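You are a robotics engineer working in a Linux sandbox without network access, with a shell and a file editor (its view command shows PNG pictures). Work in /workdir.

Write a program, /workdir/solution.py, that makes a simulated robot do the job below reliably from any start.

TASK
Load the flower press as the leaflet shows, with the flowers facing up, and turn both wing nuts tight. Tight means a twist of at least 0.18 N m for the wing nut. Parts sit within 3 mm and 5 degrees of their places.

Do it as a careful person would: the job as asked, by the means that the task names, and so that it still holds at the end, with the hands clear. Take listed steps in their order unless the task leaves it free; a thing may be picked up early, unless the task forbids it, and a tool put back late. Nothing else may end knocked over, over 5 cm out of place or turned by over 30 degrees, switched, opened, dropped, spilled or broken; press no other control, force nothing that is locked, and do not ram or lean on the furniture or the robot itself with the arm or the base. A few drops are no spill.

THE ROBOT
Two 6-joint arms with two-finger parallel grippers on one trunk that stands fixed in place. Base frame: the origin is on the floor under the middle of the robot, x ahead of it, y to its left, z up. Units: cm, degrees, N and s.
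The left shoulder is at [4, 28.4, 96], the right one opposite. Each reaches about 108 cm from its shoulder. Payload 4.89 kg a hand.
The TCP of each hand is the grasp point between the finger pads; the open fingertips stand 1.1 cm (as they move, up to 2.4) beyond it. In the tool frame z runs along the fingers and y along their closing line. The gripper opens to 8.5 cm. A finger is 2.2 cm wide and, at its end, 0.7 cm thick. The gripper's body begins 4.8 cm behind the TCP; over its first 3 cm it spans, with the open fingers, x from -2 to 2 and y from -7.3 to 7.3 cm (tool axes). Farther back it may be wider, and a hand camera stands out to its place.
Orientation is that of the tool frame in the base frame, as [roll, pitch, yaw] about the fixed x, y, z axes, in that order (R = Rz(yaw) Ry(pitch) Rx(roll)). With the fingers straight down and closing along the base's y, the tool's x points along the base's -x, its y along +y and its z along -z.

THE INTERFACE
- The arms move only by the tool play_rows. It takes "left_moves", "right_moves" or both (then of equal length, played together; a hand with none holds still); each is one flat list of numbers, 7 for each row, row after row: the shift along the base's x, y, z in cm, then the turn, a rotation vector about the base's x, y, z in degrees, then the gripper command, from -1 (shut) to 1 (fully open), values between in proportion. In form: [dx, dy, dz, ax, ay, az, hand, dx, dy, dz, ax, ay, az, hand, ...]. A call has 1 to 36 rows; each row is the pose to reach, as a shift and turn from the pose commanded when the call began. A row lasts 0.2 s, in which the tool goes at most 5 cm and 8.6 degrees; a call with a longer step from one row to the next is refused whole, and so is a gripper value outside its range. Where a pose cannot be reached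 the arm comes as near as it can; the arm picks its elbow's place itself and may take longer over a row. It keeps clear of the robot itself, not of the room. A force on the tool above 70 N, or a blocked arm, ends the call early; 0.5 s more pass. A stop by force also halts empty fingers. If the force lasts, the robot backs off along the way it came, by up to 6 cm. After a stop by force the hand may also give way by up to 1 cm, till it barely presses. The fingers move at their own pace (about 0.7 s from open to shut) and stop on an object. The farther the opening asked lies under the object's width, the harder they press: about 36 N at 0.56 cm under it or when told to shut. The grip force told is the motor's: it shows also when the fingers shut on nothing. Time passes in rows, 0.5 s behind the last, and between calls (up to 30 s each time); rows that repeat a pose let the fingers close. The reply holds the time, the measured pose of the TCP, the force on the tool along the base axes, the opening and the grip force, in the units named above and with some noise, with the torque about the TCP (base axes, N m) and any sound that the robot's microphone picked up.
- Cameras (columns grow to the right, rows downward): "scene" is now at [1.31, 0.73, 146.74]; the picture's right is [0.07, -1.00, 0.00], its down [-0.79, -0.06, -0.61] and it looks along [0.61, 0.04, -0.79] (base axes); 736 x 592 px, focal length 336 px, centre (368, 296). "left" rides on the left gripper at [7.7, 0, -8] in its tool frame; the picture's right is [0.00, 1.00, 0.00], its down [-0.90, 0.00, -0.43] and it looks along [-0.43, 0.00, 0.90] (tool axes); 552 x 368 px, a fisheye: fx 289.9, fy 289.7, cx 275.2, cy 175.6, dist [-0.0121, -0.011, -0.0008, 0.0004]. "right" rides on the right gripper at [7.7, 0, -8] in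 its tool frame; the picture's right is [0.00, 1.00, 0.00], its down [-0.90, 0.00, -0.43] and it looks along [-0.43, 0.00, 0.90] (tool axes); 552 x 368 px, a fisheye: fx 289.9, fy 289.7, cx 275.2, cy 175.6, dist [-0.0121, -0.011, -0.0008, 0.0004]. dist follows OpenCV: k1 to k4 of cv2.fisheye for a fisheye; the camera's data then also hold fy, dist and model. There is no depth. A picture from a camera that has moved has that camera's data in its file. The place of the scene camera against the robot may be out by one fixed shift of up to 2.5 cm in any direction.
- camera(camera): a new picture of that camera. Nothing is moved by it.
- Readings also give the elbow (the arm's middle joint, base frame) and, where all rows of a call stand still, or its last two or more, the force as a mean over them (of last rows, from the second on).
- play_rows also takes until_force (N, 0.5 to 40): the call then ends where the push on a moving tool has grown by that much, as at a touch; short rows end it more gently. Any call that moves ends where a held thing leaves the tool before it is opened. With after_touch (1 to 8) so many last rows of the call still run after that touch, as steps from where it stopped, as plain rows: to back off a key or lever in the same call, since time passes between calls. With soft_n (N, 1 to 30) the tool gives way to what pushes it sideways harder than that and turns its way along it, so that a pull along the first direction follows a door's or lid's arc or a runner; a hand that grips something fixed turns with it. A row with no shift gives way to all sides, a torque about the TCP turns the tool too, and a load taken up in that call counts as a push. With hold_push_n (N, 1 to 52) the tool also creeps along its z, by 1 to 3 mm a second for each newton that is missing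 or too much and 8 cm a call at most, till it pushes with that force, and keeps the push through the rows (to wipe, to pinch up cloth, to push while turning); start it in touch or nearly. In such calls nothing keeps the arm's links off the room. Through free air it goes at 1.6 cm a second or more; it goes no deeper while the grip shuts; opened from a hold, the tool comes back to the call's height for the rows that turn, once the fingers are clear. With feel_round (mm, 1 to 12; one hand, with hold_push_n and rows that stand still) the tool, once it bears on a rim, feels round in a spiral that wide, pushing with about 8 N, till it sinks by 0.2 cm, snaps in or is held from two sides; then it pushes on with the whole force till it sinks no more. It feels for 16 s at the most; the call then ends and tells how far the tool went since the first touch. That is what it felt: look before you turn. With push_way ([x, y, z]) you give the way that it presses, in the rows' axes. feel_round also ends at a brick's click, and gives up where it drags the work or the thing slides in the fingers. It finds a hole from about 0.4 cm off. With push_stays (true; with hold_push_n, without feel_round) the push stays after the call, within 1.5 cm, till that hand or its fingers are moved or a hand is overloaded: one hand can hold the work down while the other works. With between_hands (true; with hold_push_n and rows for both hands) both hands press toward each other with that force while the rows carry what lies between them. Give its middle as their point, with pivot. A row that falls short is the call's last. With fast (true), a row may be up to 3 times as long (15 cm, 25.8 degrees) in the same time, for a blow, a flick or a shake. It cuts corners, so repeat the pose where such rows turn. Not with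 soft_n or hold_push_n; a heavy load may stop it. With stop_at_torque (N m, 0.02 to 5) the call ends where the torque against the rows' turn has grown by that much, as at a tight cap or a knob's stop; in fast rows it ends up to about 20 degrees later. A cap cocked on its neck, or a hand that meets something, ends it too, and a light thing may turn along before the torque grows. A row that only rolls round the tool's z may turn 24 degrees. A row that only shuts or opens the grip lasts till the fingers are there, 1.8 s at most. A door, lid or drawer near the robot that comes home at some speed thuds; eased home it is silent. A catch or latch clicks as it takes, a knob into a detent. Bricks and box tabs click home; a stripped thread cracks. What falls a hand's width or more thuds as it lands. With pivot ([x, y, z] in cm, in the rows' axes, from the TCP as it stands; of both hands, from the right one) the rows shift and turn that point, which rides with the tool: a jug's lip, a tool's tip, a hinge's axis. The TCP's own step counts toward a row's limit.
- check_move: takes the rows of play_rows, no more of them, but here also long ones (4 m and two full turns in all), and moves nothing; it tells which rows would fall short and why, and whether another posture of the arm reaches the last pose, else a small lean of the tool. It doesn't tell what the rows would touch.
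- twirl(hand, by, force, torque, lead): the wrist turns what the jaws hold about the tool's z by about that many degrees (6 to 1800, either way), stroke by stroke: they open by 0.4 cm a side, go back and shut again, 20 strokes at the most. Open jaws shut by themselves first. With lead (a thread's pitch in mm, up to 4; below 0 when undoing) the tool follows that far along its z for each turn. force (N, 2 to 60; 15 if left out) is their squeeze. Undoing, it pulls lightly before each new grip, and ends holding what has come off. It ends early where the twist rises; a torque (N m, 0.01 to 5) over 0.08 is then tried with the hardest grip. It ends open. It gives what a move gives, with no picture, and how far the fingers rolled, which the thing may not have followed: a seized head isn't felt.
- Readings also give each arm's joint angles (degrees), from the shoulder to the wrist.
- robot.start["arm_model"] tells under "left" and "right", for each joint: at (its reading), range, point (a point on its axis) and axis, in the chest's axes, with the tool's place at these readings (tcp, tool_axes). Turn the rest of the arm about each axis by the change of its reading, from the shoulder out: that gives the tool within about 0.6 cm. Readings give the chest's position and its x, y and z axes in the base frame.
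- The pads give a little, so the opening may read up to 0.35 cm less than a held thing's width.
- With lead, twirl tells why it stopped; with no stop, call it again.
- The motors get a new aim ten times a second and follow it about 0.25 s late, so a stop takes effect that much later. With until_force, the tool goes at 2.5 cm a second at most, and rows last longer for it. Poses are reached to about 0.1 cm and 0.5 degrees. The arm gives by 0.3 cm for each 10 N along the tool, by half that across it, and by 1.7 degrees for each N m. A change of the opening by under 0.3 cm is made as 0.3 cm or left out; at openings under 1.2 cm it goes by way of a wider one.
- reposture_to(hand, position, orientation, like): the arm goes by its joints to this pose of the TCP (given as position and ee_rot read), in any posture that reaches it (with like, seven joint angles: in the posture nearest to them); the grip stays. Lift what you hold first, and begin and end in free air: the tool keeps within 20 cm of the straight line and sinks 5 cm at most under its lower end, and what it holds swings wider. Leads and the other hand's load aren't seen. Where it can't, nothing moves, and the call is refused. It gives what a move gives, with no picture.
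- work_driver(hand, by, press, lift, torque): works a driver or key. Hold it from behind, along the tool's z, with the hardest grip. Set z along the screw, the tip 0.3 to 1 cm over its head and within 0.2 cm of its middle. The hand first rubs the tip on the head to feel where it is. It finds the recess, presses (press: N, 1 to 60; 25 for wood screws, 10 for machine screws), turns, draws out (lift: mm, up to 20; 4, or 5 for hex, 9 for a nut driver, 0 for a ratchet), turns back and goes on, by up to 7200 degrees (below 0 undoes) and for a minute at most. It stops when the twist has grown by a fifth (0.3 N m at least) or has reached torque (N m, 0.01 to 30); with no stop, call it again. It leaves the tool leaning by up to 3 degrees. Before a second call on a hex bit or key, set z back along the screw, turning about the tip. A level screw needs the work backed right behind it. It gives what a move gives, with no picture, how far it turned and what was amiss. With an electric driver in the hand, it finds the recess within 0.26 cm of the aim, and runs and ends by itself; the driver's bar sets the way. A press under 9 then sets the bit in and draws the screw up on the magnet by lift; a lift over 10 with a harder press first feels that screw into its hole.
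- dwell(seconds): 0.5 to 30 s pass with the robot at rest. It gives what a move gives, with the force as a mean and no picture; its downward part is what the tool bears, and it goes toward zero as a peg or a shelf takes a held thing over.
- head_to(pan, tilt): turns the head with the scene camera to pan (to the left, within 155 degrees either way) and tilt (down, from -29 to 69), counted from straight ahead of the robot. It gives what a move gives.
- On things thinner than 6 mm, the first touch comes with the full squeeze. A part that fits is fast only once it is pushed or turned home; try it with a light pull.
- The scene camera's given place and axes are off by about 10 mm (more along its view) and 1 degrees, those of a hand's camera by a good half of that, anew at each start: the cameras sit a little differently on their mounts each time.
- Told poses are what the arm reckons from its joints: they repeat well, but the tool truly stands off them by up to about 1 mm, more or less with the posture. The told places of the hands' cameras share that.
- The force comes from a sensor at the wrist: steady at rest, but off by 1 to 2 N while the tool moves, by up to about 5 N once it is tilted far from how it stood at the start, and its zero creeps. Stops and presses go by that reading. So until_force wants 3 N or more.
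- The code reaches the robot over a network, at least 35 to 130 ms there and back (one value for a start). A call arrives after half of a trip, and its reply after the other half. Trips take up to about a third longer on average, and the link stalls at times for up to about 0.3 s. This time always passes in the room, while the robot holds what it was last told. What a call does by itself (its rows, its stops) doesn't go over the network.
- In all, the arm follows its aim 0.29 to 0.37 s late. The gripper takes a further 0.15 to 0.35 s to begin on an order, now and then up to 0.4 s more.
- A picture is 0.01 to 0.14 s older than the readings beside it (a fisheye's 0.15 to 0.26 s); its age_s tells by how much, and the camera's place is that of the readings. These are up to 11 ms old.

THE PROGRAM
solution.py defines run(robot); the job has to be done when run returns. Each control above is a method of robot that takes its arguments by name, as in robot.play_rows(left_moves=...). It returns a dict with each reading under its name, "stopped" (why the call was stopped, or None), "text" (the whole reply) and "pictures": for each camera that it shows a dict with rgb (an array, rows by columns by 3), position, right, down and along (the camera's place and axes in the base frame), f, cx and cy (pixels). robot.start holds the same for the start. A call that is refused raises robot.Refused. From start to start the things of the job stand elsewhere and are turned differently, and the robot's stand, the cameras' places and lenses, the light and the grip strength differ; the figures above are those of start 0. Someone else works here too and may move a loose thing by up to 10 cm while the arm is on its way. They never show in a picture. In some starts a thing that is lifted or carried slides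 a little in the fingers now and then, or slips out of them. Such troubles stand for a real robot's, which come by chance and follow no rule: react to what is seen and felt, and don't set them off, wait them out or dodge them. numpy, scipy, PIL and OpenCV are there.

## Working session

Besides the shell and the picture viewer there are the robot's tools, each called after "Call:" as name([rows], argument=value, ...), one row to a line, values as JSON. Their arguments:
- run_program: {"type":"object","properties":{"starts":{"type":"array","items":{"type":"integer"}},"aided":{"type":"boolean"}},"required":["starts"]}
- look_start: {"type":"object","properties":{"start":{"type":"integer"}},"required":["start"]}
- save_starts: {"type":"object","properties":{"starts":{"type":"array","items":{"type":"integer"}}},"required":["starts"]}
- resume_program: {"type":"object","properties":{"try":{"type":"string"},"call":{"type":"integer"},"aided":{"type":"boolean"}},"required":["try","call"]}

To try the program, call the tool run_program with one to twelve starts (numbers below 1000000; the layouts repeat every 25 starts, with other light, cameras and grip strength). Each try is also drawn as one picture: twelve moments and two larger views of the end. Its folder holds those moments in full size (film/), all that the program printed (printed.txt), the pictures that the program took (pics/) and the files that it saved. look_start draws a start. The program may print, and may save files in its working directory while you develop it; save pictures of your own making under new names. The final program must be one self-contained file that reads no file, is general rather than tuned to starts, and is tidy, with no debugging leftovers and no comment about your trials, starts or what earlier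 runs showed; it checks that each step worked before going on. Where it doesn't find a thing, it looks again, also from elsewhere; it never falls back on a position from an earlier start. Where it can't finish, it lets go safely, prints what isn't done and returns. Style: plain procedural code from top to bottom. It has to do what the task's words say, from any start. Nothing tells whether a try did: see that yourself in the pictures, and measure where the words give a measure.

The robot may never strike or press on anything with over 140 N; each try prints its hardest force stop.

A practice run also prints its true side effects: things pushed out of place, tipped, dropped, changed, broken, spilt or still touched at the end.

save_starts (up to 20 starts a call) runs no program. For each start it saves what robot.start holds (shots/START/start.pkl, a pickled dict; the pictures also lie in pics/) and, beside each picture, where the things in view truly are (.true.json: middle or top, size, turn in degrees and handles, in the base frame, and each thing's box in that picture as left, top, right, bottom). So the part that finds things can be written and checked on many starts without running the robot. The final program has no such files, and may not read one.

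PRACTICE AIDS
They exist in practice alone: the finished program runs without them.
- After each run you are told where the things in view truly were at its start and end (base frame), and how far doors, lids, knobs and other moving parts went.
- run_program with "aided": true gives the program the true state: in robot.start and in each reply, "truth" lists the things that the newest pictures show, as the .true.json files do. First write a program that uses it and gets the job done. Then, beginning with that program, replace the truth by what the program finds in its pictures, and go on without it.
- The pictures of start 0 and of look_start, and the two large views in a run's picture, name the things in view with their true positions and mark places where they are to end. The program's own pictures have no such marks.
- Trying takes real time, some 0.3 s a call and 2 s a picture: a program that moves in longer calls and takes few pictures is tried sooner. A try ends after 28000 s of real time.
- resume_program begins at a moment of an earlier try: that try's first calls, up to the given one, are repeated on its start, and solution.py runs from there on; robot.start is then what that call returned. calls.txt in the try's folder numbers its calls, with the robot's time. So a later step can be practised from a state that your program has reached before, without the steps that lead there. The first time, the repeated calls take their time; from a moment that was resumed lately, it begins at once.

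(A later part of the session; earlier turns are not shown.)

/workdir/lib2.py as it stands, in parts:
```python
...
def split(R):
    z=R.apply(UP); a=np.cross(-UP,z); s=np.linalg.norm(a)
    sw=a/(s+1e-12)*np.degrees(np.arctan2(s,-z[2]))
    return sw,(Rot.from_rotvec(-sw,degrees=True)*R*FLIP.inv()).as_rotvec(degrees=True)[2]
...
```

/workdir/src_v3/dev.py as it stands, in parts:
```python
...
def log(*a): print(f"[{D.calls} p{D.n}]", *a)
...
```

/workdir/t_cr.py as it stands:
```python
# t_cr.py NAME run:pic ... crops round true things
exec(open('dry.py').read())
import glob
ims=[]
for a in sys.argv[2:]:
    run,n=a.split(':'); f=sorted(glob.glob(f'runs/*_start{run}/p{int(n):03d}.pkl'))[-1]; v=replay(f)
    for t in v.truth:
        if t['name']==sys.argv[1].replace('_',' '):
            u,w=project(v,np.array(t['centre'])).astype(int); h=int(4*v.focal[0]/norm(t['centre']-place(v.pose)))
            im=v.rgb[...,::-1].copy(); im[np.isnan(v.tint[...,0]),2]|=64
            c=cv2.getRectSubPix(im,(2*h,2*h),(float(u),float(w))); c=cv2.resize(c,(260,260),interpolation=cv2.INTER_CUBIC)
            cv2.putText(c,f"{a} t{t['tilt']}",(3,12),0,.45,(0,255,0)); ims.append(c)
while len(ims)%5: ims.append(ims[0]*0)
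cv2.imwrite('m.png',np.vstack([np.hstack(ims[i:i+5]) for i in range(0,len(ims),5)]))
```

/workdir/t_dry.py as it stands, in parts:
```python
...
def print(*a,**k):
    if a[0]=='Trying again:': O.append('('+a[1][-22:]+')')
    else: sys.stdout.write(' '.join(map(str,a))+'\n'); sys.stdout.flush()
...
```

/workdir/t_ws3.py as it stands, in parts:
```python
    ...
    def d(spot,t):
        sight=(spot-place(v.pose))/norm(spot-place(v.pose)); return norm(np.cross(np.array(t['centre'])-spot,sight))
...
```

```bash
cd /workdir; sed -n 377,386p runs/040_start218/trace.txt | cut -c1-330; python t_ws2.py 223:70 223:71 223:72 223:73 223:74 223:78 2>&1 | sed 's/np.float64//g'; python t_cr.py washer 223:70 223:71 223:72 218:77 218:78 218:80 218:79
```

```text
377 1.1s None fit_washer/sight_washer [('camera', 'right')] None None None None None None 
378 4.1s 823.6 fit_washer/take [('right_moves', 15)] [33.36, -58.55, 80.22] [179.9, -45.3, -157.6] [0.1, -1.0, -0.2] [0.18, 0.01, -0.14] 3.05 0.0 
379 1.1s 824.9 fit_washer/take [('right_moves', 3)] [33.33, -58.52, 78.74] [179.9, -45.2, -157.5] [0.7, -1.0, 0.1] [0.19, 0.05, -0.15] 3.05 0.1 
380 8.0s 827.8 fit_washer/take [('right_moves', 14), ('until_force', 4)] [33.43, -58.53, 77.38] [180.0, -45.3, -157.6] [0.7, -0.6, 1.1] [0.15, 0.02, -0.11] 3.05 0.1 stopped in row 12 (right hand): the force on the tool change
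381 14.8s 829.1 fit_washer/take [('right_moves', 3)] [33.43, -58.57, 77.38] [180.0, -45.2, -157.6] [1.6, 0.9, 3.5] [0.17, -0.02, -0.11] 3.05 0.0 
382 22.8s 831.0 fit_washer/take [('right_moves', 4)] [33.57, -58.57, 77.48] [-179.5, -45.1, -158.2] [5.5, -1.6, 4.7] [0.04, -0.01, -0.02] 2.08 2.6 
383 17.5s 832.6 fit_washer/take [('right_moves', 4)] [33.49, -58.5, 77.46] [-179.8, -45.4, -157.8] [3.4, 1.4, 6.6] [0.1, 0.01, -0.1] 1.19 0.1 
384 11.8s 833.9 recover [('right_moves', 3)] [33.47, -58.45, 77.49] [179.9, -45.2, -157.6] [4.2, 1.8, 0.8] [0.25, -0.03, -0.13] 1.19 0.0 
385 9.8s 836.1 recover [('right_moves', 4)] [33.46, -58.4, 77.49] [179.9, -45.3, -157.6] [0.8, -1.1, -0.2] [0.19, 0.08, -0.2] 2.97 0.1 
386 1.2s 837.6 recover [('right_moves', 4)] [33.34, -58.58, 81.47] [179.9, -45.3, -157.6] [0.8, -0.8, -0.5] [0.16, 0.11, -0.17] 2.97 0.0 
223:70 0 1.0 [0.  0.  0.2] [((1.0), 0), ((1.0), 3), ((1.0), 5), ((1.0), 6)]
223:70 90 0.0 [-3.9 -3.9 -0.4] [(0.0, 0), (0.0, 0), (0.0, 0), (0.0, 0)]
223:71 0 0.99 [0.  0.  0.2] [((0.96), 0), ((1.0), 3), ((1.0), 6), ((1.0), 7)]
223:71 90 0.0 [-3.9 -3.9 -0.4] [((0.29), 0), ((0.29), 0), ((0.29), 0), ((0.25), 5)]
223:72 0 0.5 [-0.1  0.1  0.2] [(0.0, 0), (0.0, 0), (0.0, 0), (0.0, 0)]
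223:72 90 0.0 [-3.9 -3.9 -0.4] [(0.0, 0), (0.0, 0), (0.0, 0), (0.0, 0)]
223:73 0 0.99 [0.1 0.  0.2] [((1.0), 0), ((1.0), 3), ((1.0), 4), ((1.0), 5)]
223:73 90 0.0 [-3.9 -3.9 -0.4] [(0.0, 0), (0.0, 0), (0.0, 0), (0.0, 0)]
223:74 0 0.0 [-3.9 -3.9  0.2] [(0.0, 0), (0.0, 0), (0.0, 0), (0.0, 0)]
223:74 90 0.0 [-3.9 -3.9 -0.4] [((0.33), 0), ((0.35), 1), ((0.35), 3), ((0.38), 7)]
223:78 0 0.0 [-3.9 -3.9  0.2] [(0.0, 0), (0.0, 0), (0.0, 0), (0.0, 0)]
223:78 90 0.0 [-3.9 -3.9 -0.4] [((0.29), 0), ((0.29), 0), ((0.25), 1), ((0.25), 4)]
```

View /workdir/m.png

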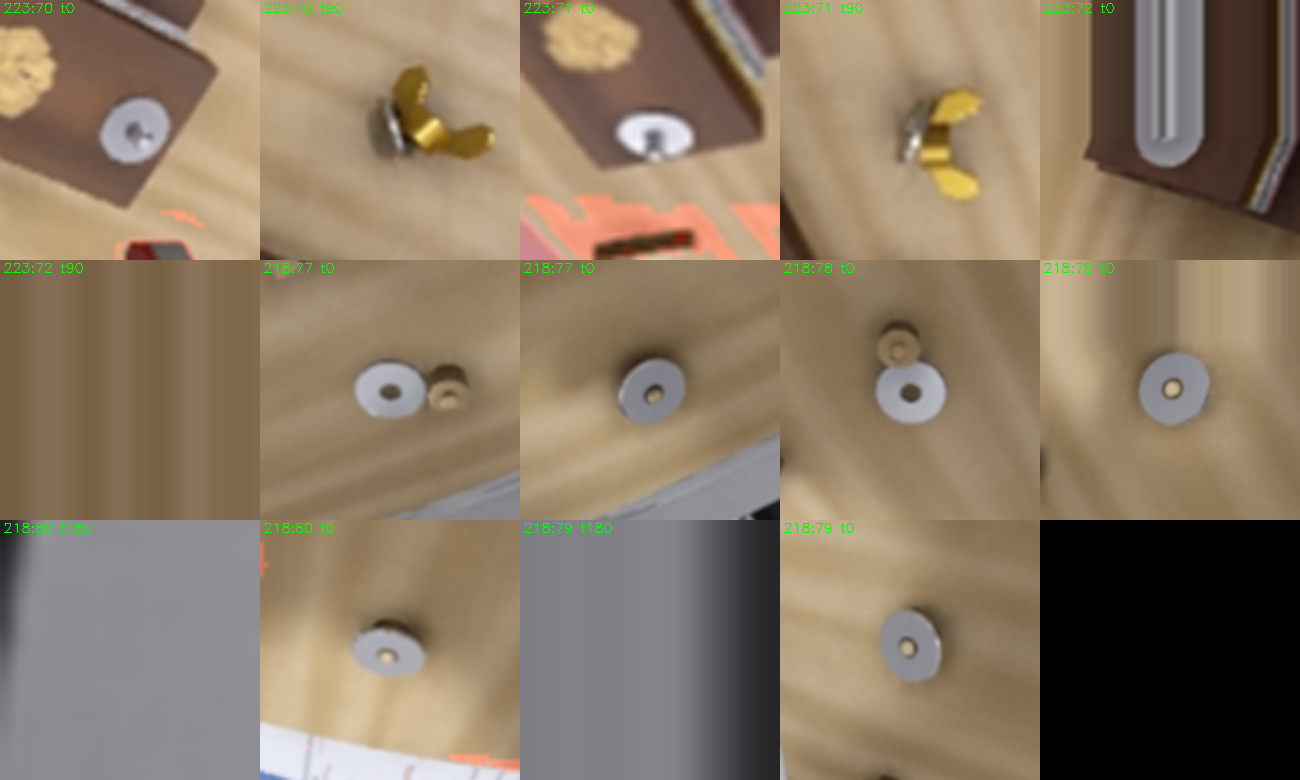

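```bash
cd /workdir; python - <<'EOF'
import glob,re
for f in sorted(glob.glob('runs/040*/trace.txt')):
    L=[l for l in open(f)]
    for i,l in enumerate(L):
        if 'fit_washer/take' in l and 'until_force' in l and 'stopped in row' in l and i+3<len(L) and 'fit_washer/take' in L[i+2]:
            def wf(l):
                m=re.search(r'\] \[[^\]]*\] \[([^\]]*)\] \[[^\]]*\] ([-\d.]+) ([-\d.]+) ?(.*)',l); return m.group(2),m.group(3),m.group(1),('LEFT' if 'left the' in l or 'held thing' in l else '')
            out=[wf(L[i+2])]+[wf(L[i+k])[:2]+wf(L[i+k])[3:] for k in (3,4) if 'fit_washer/take' in L[i+k]]
            print(f[14:17],i,out)
EOF
```

```text
213 292 [('2.03', '30.9', '2.0, -2.6, 4.4', ''), ('2.03', '30.7', ''), ('2.03', '30.3', '')]
213 337 [('1.87', '0.0', '-0.6, 1.0, 0.6', 'LEFT')]
213 350 [('2.08', '17.3', '-0.8, 2.0, 3.5', ''), ('0.99', '1.4', '')]
213 361 [('2.03', '31.1', '-0.4, 2.0, 3.9', ''), ('2.03', '30.6', ''), ('2.03', '30.6', '')]
214 271 [('2.04', '29.3', '-4.2, -1.1, 3.8', 'LEFT')]
214 281 [('1.89', '0.1', '-3.2, -1.5, 2.4', 'LEFT')]
214 293 [('2.04', '30.0', '-4.9, -0.4, 6.1', ''), ('2.04', '29.7', ''), ('2.04', '29.7', '')]
215 230 [('2.03', '27.5', '-3.2, 1.6, 8.5', ''), ('2.03', '27.9', ''), ('2.03', '27.6', '')]
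215 273 [('1.89', '0.5', '-1.7, 2.1, 7.4', '')]
215 292 [('1.96', '0.4', '-1.8, 1.6, 4.0', 'LEFT')]
215 305 [('2.03', '14.3', '-3.0, 1.4, 4.1', 'LEFT')]
215 315 [('2.03', '4.9', '-2.7, 1.2, 3.7', 'LEFT')]
215 328 [('1.89', '0.0', '5.1, 2.4, 4.2', '')]
215 342 [('2.03', '28.0', '2.6, -0.3, 5.8', ''), ('2.03', '27.8', ''), ('2.03', '27.2', '')]
216 231 [('2.04', '26.6', '-2.5, 1.4, 4.1', ''), ('2.04', '25.9', ''), ('2.04', '26.7', '')]
216 274 [('2.93', '0.0', '2.1, -0.8, -1.6', 'LEFT')]
216 287 [('1.83', '0.0', '-2.6, 0.9, 7.4', '')]
216 300 [('2.04', '15.1', '2.3, -0.4, 3.3', ''), ('2.04', '21.1', ''), ('2.04', '21.1', '')]
217 246 [('2.05', '5.3', '-0.1, 0.4, 1.4', 'LEFT')]
217 258 [('2.08', '19.8', '-0.7, 0.1, 4.0', ''), ('2.08', '32.8', ''), ('2.08', '33.1', '')]
217 304 [('2.05', '42.4', '0.6, 0.0, 0.5', 'LEFT')]
217 314 [('2.05', '19.4', '0.4, 0.8, 4.2', ''), ('2.05', '42.6', ''), ('2.05', '42.1', '')]
218 379 [('2.08', '2.6', '5.5, -1.6, 4.7', ''), ('1.19', '0.1', '')]
219 247 [('1.88', '1.0', '1.4, 1.4, 0.8', 'LEFT')]
219 259 [('2.04', '0.6', '0.5, 0.0, 5.5', ''), ('2.04', '19.8', ''), ('2.04', '19.8', '')]
220 267 [('2.03', '17.2', '-0.2, -1.7, 2.8', ''), ('2.03', '35.6', ''), ('2.03', '35.4', '')]
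220 288 [('2.03', '3.3', '-1.5, -1.9, 5.9', ''), ('2.03', '34.1', ''), ('2.03', '34.0', '')]
221 263 [('2.04', '24.7', '-0.8, 0.2, 2.4', ''), ('2.04', '24.5', ''), ('2.04', '23.9', '')]
221 306 [('2.49', '0.2', '-0.6, 0.0, -1.3', 'LEFT')]
221 319 [('1.93', '0.1', '-1.1, -1.8, 5.4', '')]
221 333 [('2.04', '17.9', '0.9, -0.1, 1.8', 'LEFT')]
221 346 [('2.04', '3.7', '1.0, 0.3, 3.1', 'LEFT')]
221 360 [('1.88', '0.0', '0.9, 1.7, 5.5', '')]
221 374 [('2.04', '24.9', '-0.2, 0.2, 4.4', ''), ('2.04', '24.9', ''), ('2.04', '24.9', '')]
222 328 [('1.84', '0.0', '-1.6, -0.4, 4.9', '')]
222 342 [('2.03', '17.8', '1.1, 1.7, 0.0', 'LEFT')]
222 354 [('2.03', '22.8', '-1.0, 0.2, 5.1', ''), ('2.03', '22.5', ''), ('2.03', '22.1', '')]
222 374 [('1.84', '0.1', '1.5, 1.7, -1.5', 'LEFT')]
222 387 [('2.03', '22.8', '-0.4, 0.9, 2.1', ''), ('2.03', '22.5', ''), ('2.03', '22.4', '')]
223 214 [('1.92', '1.1', '1.2, 0.0, 3.7', '')]
223 227 [('2.04', '31.8', '-0.6, -3.2, -2.4', 'LEFT')]
223 237 [('2.04', '31.5', '0.2, -1.5, -0.5', 'LEFT')]
223 248 [('1.87', '0.1', '0.6, -1.8, 2.3', '')]
223 261 [('2.04', '26.5', '0.2, -1.2, 0.6', 'LEFT')]
223 272 [('2.04', '20.3', '0.0, -1.9, -0.5', ''), ('2.04', '33.1', ''), ('2.04', '32.3', '')]
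```

```bash
cd /workdir; python - <<'EOF'
import glob,re
for f in sorted(glob.glob('runs/040*/log.txt')):
    L=open(f).read().split('\n'); print('==',f[14:17]); cur=None; out=[]
    for l in L:
        m=re.search(r'pinch_wings room (\d+) free ([-\d.]+)',l)
        if m: cur=float(m.group(2)); out.append(f"| room {m.group(1)}:")
        m=re.search(r'turn_nut (-?1) (\w+) turned (\d+) T([-\d.]+) w([\d.]+).* y([-\d.]+) t\d+$',l)
        if m and cur is not None: out.append(f"{m.group(3)}/{float(m.group(4))-cur:.2f}/w{m.group(5)[1:]}")
        if m and cur is None and m.group(2)=='True': out.append(f"down{m.group(1)} {m.group(3)};")
        if 'tighten' in l and '->' in l: out.append('OK')
    print(' '.join(out)[:700])
EOF
grep -B4 -A3 "get hold of the wings" runs/040_start215/log.txt | cut -c1-170; grep -B3 -A2 "no way there" runs/040_start222/log.txt | cut -c1-170
```

```text
== 212

== 213
down-1 1942; down1 1956; | room 186: 1960/0.19/w.31 1965/0.24/w.36 1970/0.23/w.36 1975/0.33/w.36 1980/0.34/w.36 1985/0.36/w.36 OK | room 64: 1947/0.07/w.31 1955/0.18/w.31 1960/0.16/w.31 1965/0.21/w.31 1970/0.26/w.36 1975/0.29/w.36 1980/0.34/w.36 1985/0.37/w.36 OK | room 156: 1989/0.41/w.36 OK
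== 214
down-1 1957; down1 1953; | room 181: 1957/0.19/w.33 1962/0.22/w.33 1967/0.27/w.36 1972/0.33/w.36 1977/0.36/w.36 OK | room 177: 1961/0.22/w.33 1966/0.28/w.36 1971/0.26/w.36 1976/0.33/w.36 1981/0.35/w.36 OK | room 156: 1982/0.31/w.36 1987/0.37/w.36 OK
== 215
down-1 1939; down1 1957; | room 186: 1961/0.23/w.32 1966/0.30/w.35 1971/0.31/w.35 1976/0.35/w.35 OK | room 24: 1944/0.07/w.32 1952/0.12/w.32 1957/0.16/w.32 1961/0.20/w.32 1966/0.21/w.35 | room 176: 1971/0.27/w.35 1976/0.31/w.35 1981/0.30/w.35 1986/0.35/w.35 OK | room 166: 1980/0.41/w.35 OK
== 216
down-1 1944; down1 1951; | room 56: 1956/0.17/w.32 1961/0.19/w.32 1966/0.21/w.36 1971/0.25/w.36 1976/0.35/w.36 OK | room 63: 1949/0.11/w.32 1957/0.15/w.32 1962/0.19/w.32 1966/0.22/w.32 1972/0.25/w.36 1976/0.27/w.36 1981/0.31/w.36 1986/0.40/w.41 OK | room 31: 1980/0.35/w.36 OK
== 217
down-1 1961; down1 2000; | room 139: 2005/0.10/w.32 2013/0.16/w.32 2018/0.20/w.32 2023/0.22/w.32 2027/0.26/w.32 2032/0.29/w.32 2038/0.36/w.35 OK | room 177: 1966/0.17/w.32 1971/0.20/w.32 1976/0.21/w.32 1981/0.27/w.32 1986/0.30/w.32 1991/0.36/w.35 OK | room 100: 2042/0.40/w.35 OK
== 218

== 219
down-1 1956; down1 1957; | room 185: 1962/0.14/w.32 1967/0.23/w.36 1972/0.22/w.36 1977/0.28/w.36 1982/0.29/w.36 1987/0.32/w.36 1992/0.31/w.4 1997/0.40/w.52 OK | room 187: 1960/0.16/w.36 1965/0.19/w.36 1970/0.20/w.36 1975/0.22/w.36 1980/0.26/w.36 1985/0.29/w.36 1990/0.34/w.36 1995/0.37/w.4 OK | room 145: 2001/0.34/w.44 2006/0.41/w.52 OK
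== 220
down-1 1938; down1 2091; | room 96: 2095/0.11/w.32 2103/0.21/w.32 2108/0.22/w.32 2113/0.24/w.32 2118/0.27/w.32 2123/0.31/w.35 2128/0.35/w.35 OK | room 23: 1943/0.07/w.32 1951/0.11/w.32 1959/0.18/w.32 1964/0.22/w.32 | room 178: 1969/0.12/w.32 1976/0.17/w.32 1981/0.31/w.35 1986/0.30/w.35 1991/0.29/w.35 1996/0.35/w.35 OK | room 58: 2132/0.37/w.35 OK
== 221
down-1 1940; down1 1940; | room 67: 1945/0.09/w.31 1952/0.20/w.31 1958/0.13/w.31 1962/0.26/w.36 1967/0.27/w.36 1972/0.31/w.36 1977/0.32/w.36 1982/0.36/w.36 OK | room 66: 1945/0.10/w.31 1953/0.15/w.31 1958/0.23/w.36 1962/0.28/w.36 1967/0.27/w.36 1972/0.31/w.36 1977/0.32/w.36 1982/0.37/w.36 OK | room 24: 1987/0.38/w.39 OK
== 222
down-1 1955;
== 223

[614 p96] turn_nut -1 False turned 1952 T0.13 w0.32 [69.43, 20.97, 84.03] T[69.5, 20.9, 81.6] y131.0 t0 T[65.0, 14.3, 78.2] y56.0 t0
[615 p96] turn_nut -1 False turned 1957 T0.17 w0.32 [69.43, 20.95, 83.95] T[69.5, 20.9, 81.6] y127.0 t0 T[65.1, 14.3, 78.2] y56.0 t0
[616 p96] turn_nut -1 False turned 1961 T0.21 w0.32 [69.44, 20.96, 83.93] T[69.5, 20.9, 81.6] y122.0 t0 T[65.1, 14.3, 78.2] y56.0 t0
[617 p96] turn_nut -1 False turned 1966 T0.22 w0.35 [69.45, 20.95, 83.92] T[69.5, 20.9, 81.6] y117.0 t0 T[65.1, 14.3, 78.2] y56.0 t0
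Trying again: the fingers did not get hold of the wings
[626 p96] recover recovered
[635 p97] pinch_wings room 176 free 0.0
[637 p97] turn_nut -1 False turned 1971 T0.27 w0.35 [69.36, 21.01, 83.89] T[69.5, 20.9, 81.6] y112.0 t0 T[65.0, 14.3, 78.2] y56.0 t0
[198 p45] recover recovered
[201 p46] spot_card plain True [98.13, -9.16, 76.08] y-33.86 t15.1 T[98.2, -9.1, 76.5] y-34.0 t14
[204 p47] sight_card left plain True [98.35, -9.21, 76.12] y-34.30 t13.0 T[98.2, -9.1, 76.5] y-34.0 t14
Trying again: the left arm has no way there
[207 p47] recover recovered
[209 p48] sight_card left plain True [98.34, -9.21, 76.1] y-34.31 t13.4 T[98.2, -9.1, 76.5] y-34.0 t14
```

```bash
cd /workdir; sed -n 610,627p runs/040_start215/trace.txt | cut -c1-260; grep -h "tighten/pinch_wings\|run_down/pinch_wings" runs/040*/trace.txt | grep "right_moves', 4)\]\|left_moves', 4)\]" | awk '{print $(NF-1)}' | sort | uniq -c | head -20
```

```text
610 1.9s 1414.0 tighten/pinch_wings [('right_moves', 8), ('until_force', 6)] [69.4, 20.89, 84.09] [179.9, -0.1, 143.9] [0.1, 0.2, 0.0] [-0.01, 0.03, 0.01] 4.76 0.0 
611 8.3s 1416.3 tighten/pinch_wings [('right_moves', 4)] [69.4, 20.9, 84.1] [179.9, -0.1, 143.9] [0.5, 0.2, -0.1] [0.02, 0.07, 0.04] 0.32 23.3 
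612 14.4s 1418.4 tighten [('right_moves', 7), ('hold_push_n', 20)] [69.41, 20.91, 84.08] [179.6, 0.0, 143.9] [-3.4, -3.4, 19.9] [-0.06, 0.16, 0.04] 0.32 23.9 
613 13.4s 1420.1 tighten/turn_nut [('right_moves', 5), ('hold_push_n', 20)] [69.42, 20.93, 84.05] [179.6, 0.0, 139.0] [-1.2, -2.8, 18.5] [-0.02, 0.08, 0.08] 0.32 23.4 
614 14.9s 1422.0 tighten/turn_nut [('right_moves', 6), ('hold_push_n', 20)] [69.43, 20.97, 84.03] [179.7, 0.1, 131.1] [-1.2, -2.3, 19.4] [-0.02, 0.01, 0.13] 0.32 23.1 
615 11.0s 1423.6 tighten/turn_nut [('right_moves', 5), ('hold_push_n', 20)] [69.43, 20.95, 83.95] [179.3, 0.0, 126.1] [-0.9, -2.9, 20.1] [0.04, 0.06, 0.17] 0.32 22.9 
616 10.5s 1425.4 tighten/turn_nut [('right_moves', 5), ('hold_push_n', 20)] [69.44, 20.96, 83.93] [179.3, 0.0, 121.4] [0.0, 0.4, 19.1] [-0.05, 0.05, 0.21] 0.32 23.9 
617 11.2s 1427.1 tighten/turn_nut [('right_moves', 5), ('hold_push_n', 20)] [69.45, 20.95, 83.92] [179.3, -0.1, 116.2] [-1.0, 0.0, 21.1] [-0.08, -0.01, 0.22] 0.35 23.4 
618 8.5s 1428.3 tighten [('right_moves', 3)] [69.46, 20.95, 83.93] [179.4, -0.2, 116.2] [1.1, 1.5, 10.9] [-0.02, 0.0, 0.17] 0.32 23.4 
619 9.3s 1431.0 tighten [('right_moves', 4)] [69.46, 20.95, 83.91] [179.5, -0.2, 116.3] [-0.2, -0.3, 0.3] [0.04, -0.03, 0.0] 4.76 0.1 
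620 1.9s 1433.1 tighten/pinch_wings [('right_moves', 7), ('fast', True)] [69.36, 20.94, 83.27] [179.9, 0.2, -86.5] [-0.2, 0.0, -0.4] [0.01, -0.03, 0.02] 4.76 0.1 
621 1.1s 1434.4 tighten/pinch_wings [('right_moves', 3), ('fast', True)] [69.36, 20.95, 83.29] [179.9, 0.2, -63.7] [-0.1, -0.6, -0.3] [0.1, 0.02, -0.01] 4.76 0.1 
622 1.3s 1435.7 tighten/pinch_wings [('right_moves', 3), ('until_force', 6)] [69.35, 20.96, 83.4] [179.9, 0.2, -63.8] [-0.5, -0.6, -0.4] [0.09, -0.06, -0.01] 4.76 0.0 
623 6.8s 1437.7 tighten/pinch_wings [('right_moves', 4)] [69.36, 20.97, 83.41] [180.0, 0.2, -63.8] [0.4, 0.0, 0.1] [0.08, 0.01, 0.01] 1.47 28.2 
624 6.4s 1439.0 recover [('right_moves', 3)] [69.36, 20.97, 83.4] [180.0, 0.2, -63.8] [-1.7, -1.8, 9.7] [0.04, 0.04, 0.01] 1.47 27.7 
625 5.9s 1441.5 recover [('right_moves', 4)] [69.36, 20.97, 83.41] [180.0, 0.2, -63.8] [-0.1, -0.4, -0.3] [0.06, 0.01, 0.0] 4.79 0.0 
626 1.1s 1443.1 recover [('right_moves', 4)] [69.36, 20.96, 86.74] [180.0, 0.2, -63.8] [0.2, 0.3, -0.2] [-0.04, 0.03, 0.0] 4.79 0.1 
627 1.8s 1445.4 tighten/sight_base [('right_moves', 8)] [61.86, 16.22, 85.72] [180.0, -0.1, -33.4] [-0.5, -0.3, -0.2] [0.05, -0.07, -0.01] 4.79 0.1 
     49 0.31
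    132 0.32
     23 0.33
      1 1.47
```

View /workdir/runs/040_start214/film.png

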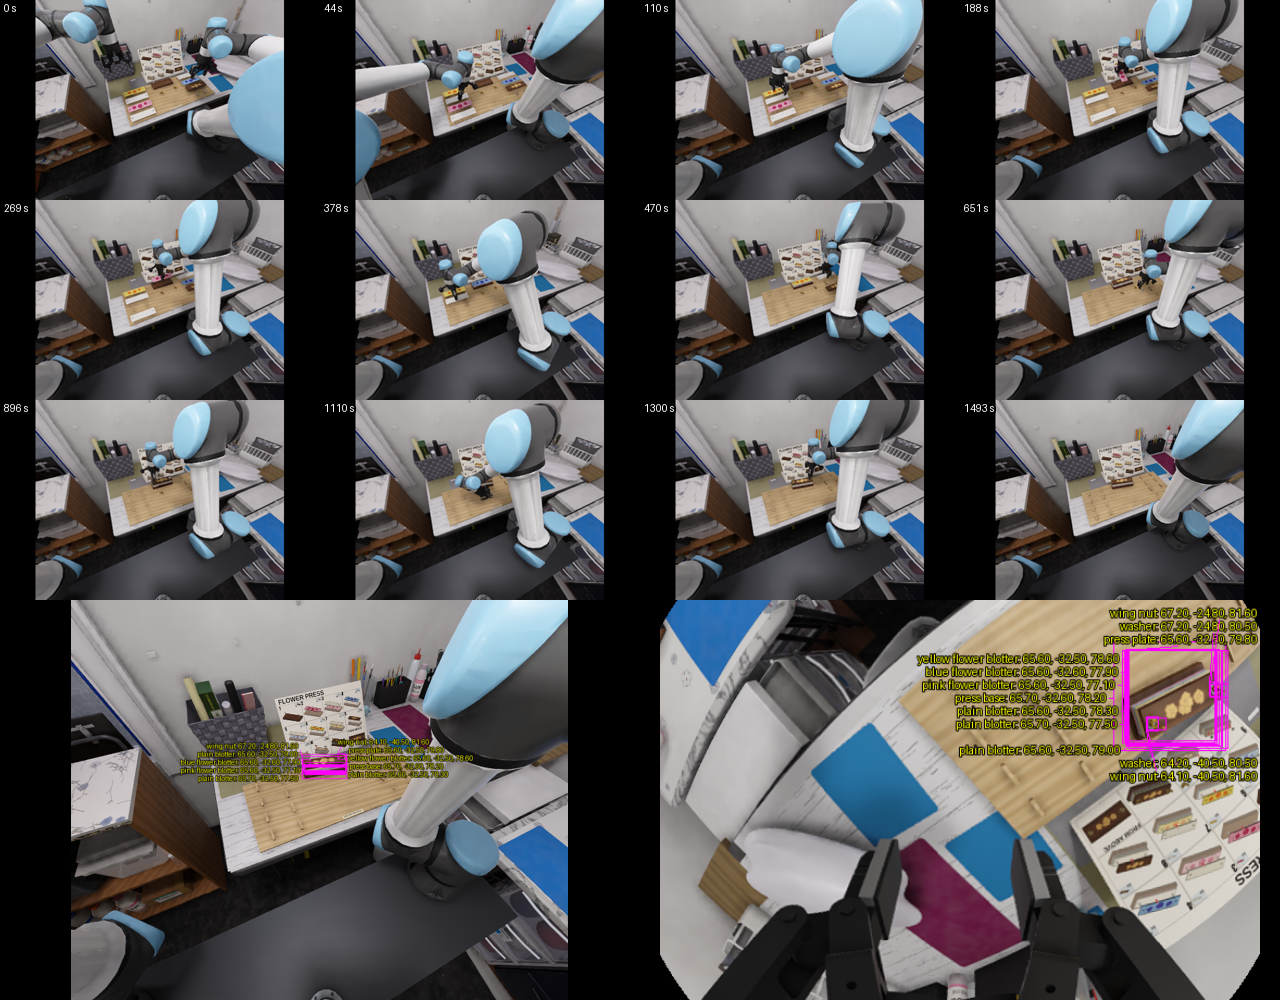

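```bash
cd /workdir; for s in 214 217; do python - <<EOF
import re
last=None
for l in open('runs/040_start$s/log.txt'):
    m=re.findall(r'T\[([-\d., ]+), 78.2\] y([-\d.]+)',l)
    if m and ('fit_base' in l or 'turn_nut' in l):
        if m[-1]!=last: print(l[:l.index(']')+1],l.split()[2],l.split()[3:7] if 'turn_nut' in l else '',m[-1],end=' ; ')
        last=m[-1]
print();print()
EOF
done | cut -c1-2500
```

```text
[387 p81] turn_nut ['-1', 'False', 'turned', '343'] ('66.3, -33.3', '-92.0') ; [394 p81] turn_nut ['-1', 'False', 'turned', '523'] ('66.3, -32.8', '-93.0') ; [401 p81] turn_nut ['-1', 'False', 'turned', '702'] ('66.2, -33.3', '-93.0') ; [408 p81] turn_nut ['-1', 'False', 'turned', '883'] ('66.1, -32.7', '-94.0') ; [415 p81] turn_nut ['-1', 'False', 'turned', '1063'] ('66.1, -33.3', '-94.0') ; [422 p81] turn_nut ['-1', 'False', 'turned', '1243'] ('66.0, -32.7', '-94.0') ; [429 p81] turn_nut ['-1', 'False', 'turned', '1423'] ('66.0, -33.3', '-95.0') ; [436 p81] turn_nut ['-1', 'False', 'turned', '1603'] ('65.9, -32.7', '-95.0') ; [443 p81] turn_nut ['-1', 'False', 'turned', '1783'] ('65.8, -33.3', '-96.0') ; [450 p81] turn_nut ['-1', 'True', 'turned', '1957'] ('65.4, -32.6', '-99.0') ; [580 p95] turn_nut ['1', 'False', 'turned', '1594'] ('65.4, -32.6', '-100.0') ; [587 p95] turn_nut ['1', 'False', 'turned', '1774'] ('65.4, -32.6', '-99.0') ; [605 p96] turn_nut ['1', 'False', 'turned', '1957'] ('65.4, -32.6', '-100.0') ; [609 p96] turn_nut ['1', 'False', 'turned', '1977'] ('65.5, -32.6', '-100.0') ; [637 p98] turn_nut ['1', 'False', 'turned', '1982'] ('65.6, -32.6', '-101.0') ; [638 p98] turn_nut ['1', 'False', 'turned', '1987'] ('65.7, -32.6', '-101.0') ; 

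[386 p82] turn_nut ['-1', 'False', 'turned', '342'] ('50.2, -33.5', '35.0') ; [393 p82] turn_nut ['-1', 'False', 'turned', '522'] ('50.2, -33.4', '35.0') ; [400 p82] turn_nut ['-1', 'False', 'turned', '702'] ('50.1, -33.4', '35.0') ; [483 p86] turn_nut ['1', 'False', 'turned', '342'] ('50.0, -33.7', '35.0') ; [490 p86] turn_nut ['1', 'False', 'turned', '522'] ('50.3, -33.3', '33.0') ; [497 p86] turn_nut ['1', 'False', 'turned', '702'] ('50.1, -33.8', '35.0') ; [504 p86] turn_nut ['1', 'False', 'turned', '882'] ('50.3, -33.3', '33.0') ; [511 p86] turn_nut ['1', 'False', 'turned', '1062'] ('50.1, -33.8', '34.0') ; [518 p86] turn_nut ['1', 'False', 'turned', '1243'] ('50.3, -33.4', '32.0') ; [525 p86] turn_nut ['1', 'False', 'turned', '1422'] ('50.2, -33.8', '34.0') ; [532 p86] turn_nut ['1', 'False', 'turned', '1602'] ('50.4, -33.5', '32.0') ; [539 p86] turn_nut ['1', 'False', 'turned', '1783'] ('50.2, -33.9', '33.0') ; [546 p86] turn_nut ['1', 'False', 'turned', '1962'] ('50.4, -33.6', '32.0') ; [552 p86] turn_nut ['1', 'True', 'turned', '2000'] ('50.5, -33.6', '32.0') ; [565 p87] turn_nut ['1', 'False', 'turned', '2023'] ('50.6, -33.6', '32.0') ; [581 p88] turn_nut ['-1', 'False', 'turned', '1966'] ('50.6, -33.6', '31.0') ; [598 p89] turn_nut ['1', 'False', 'turned', '2042'] ('50.7, -33.7', '30.0') ; 
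```

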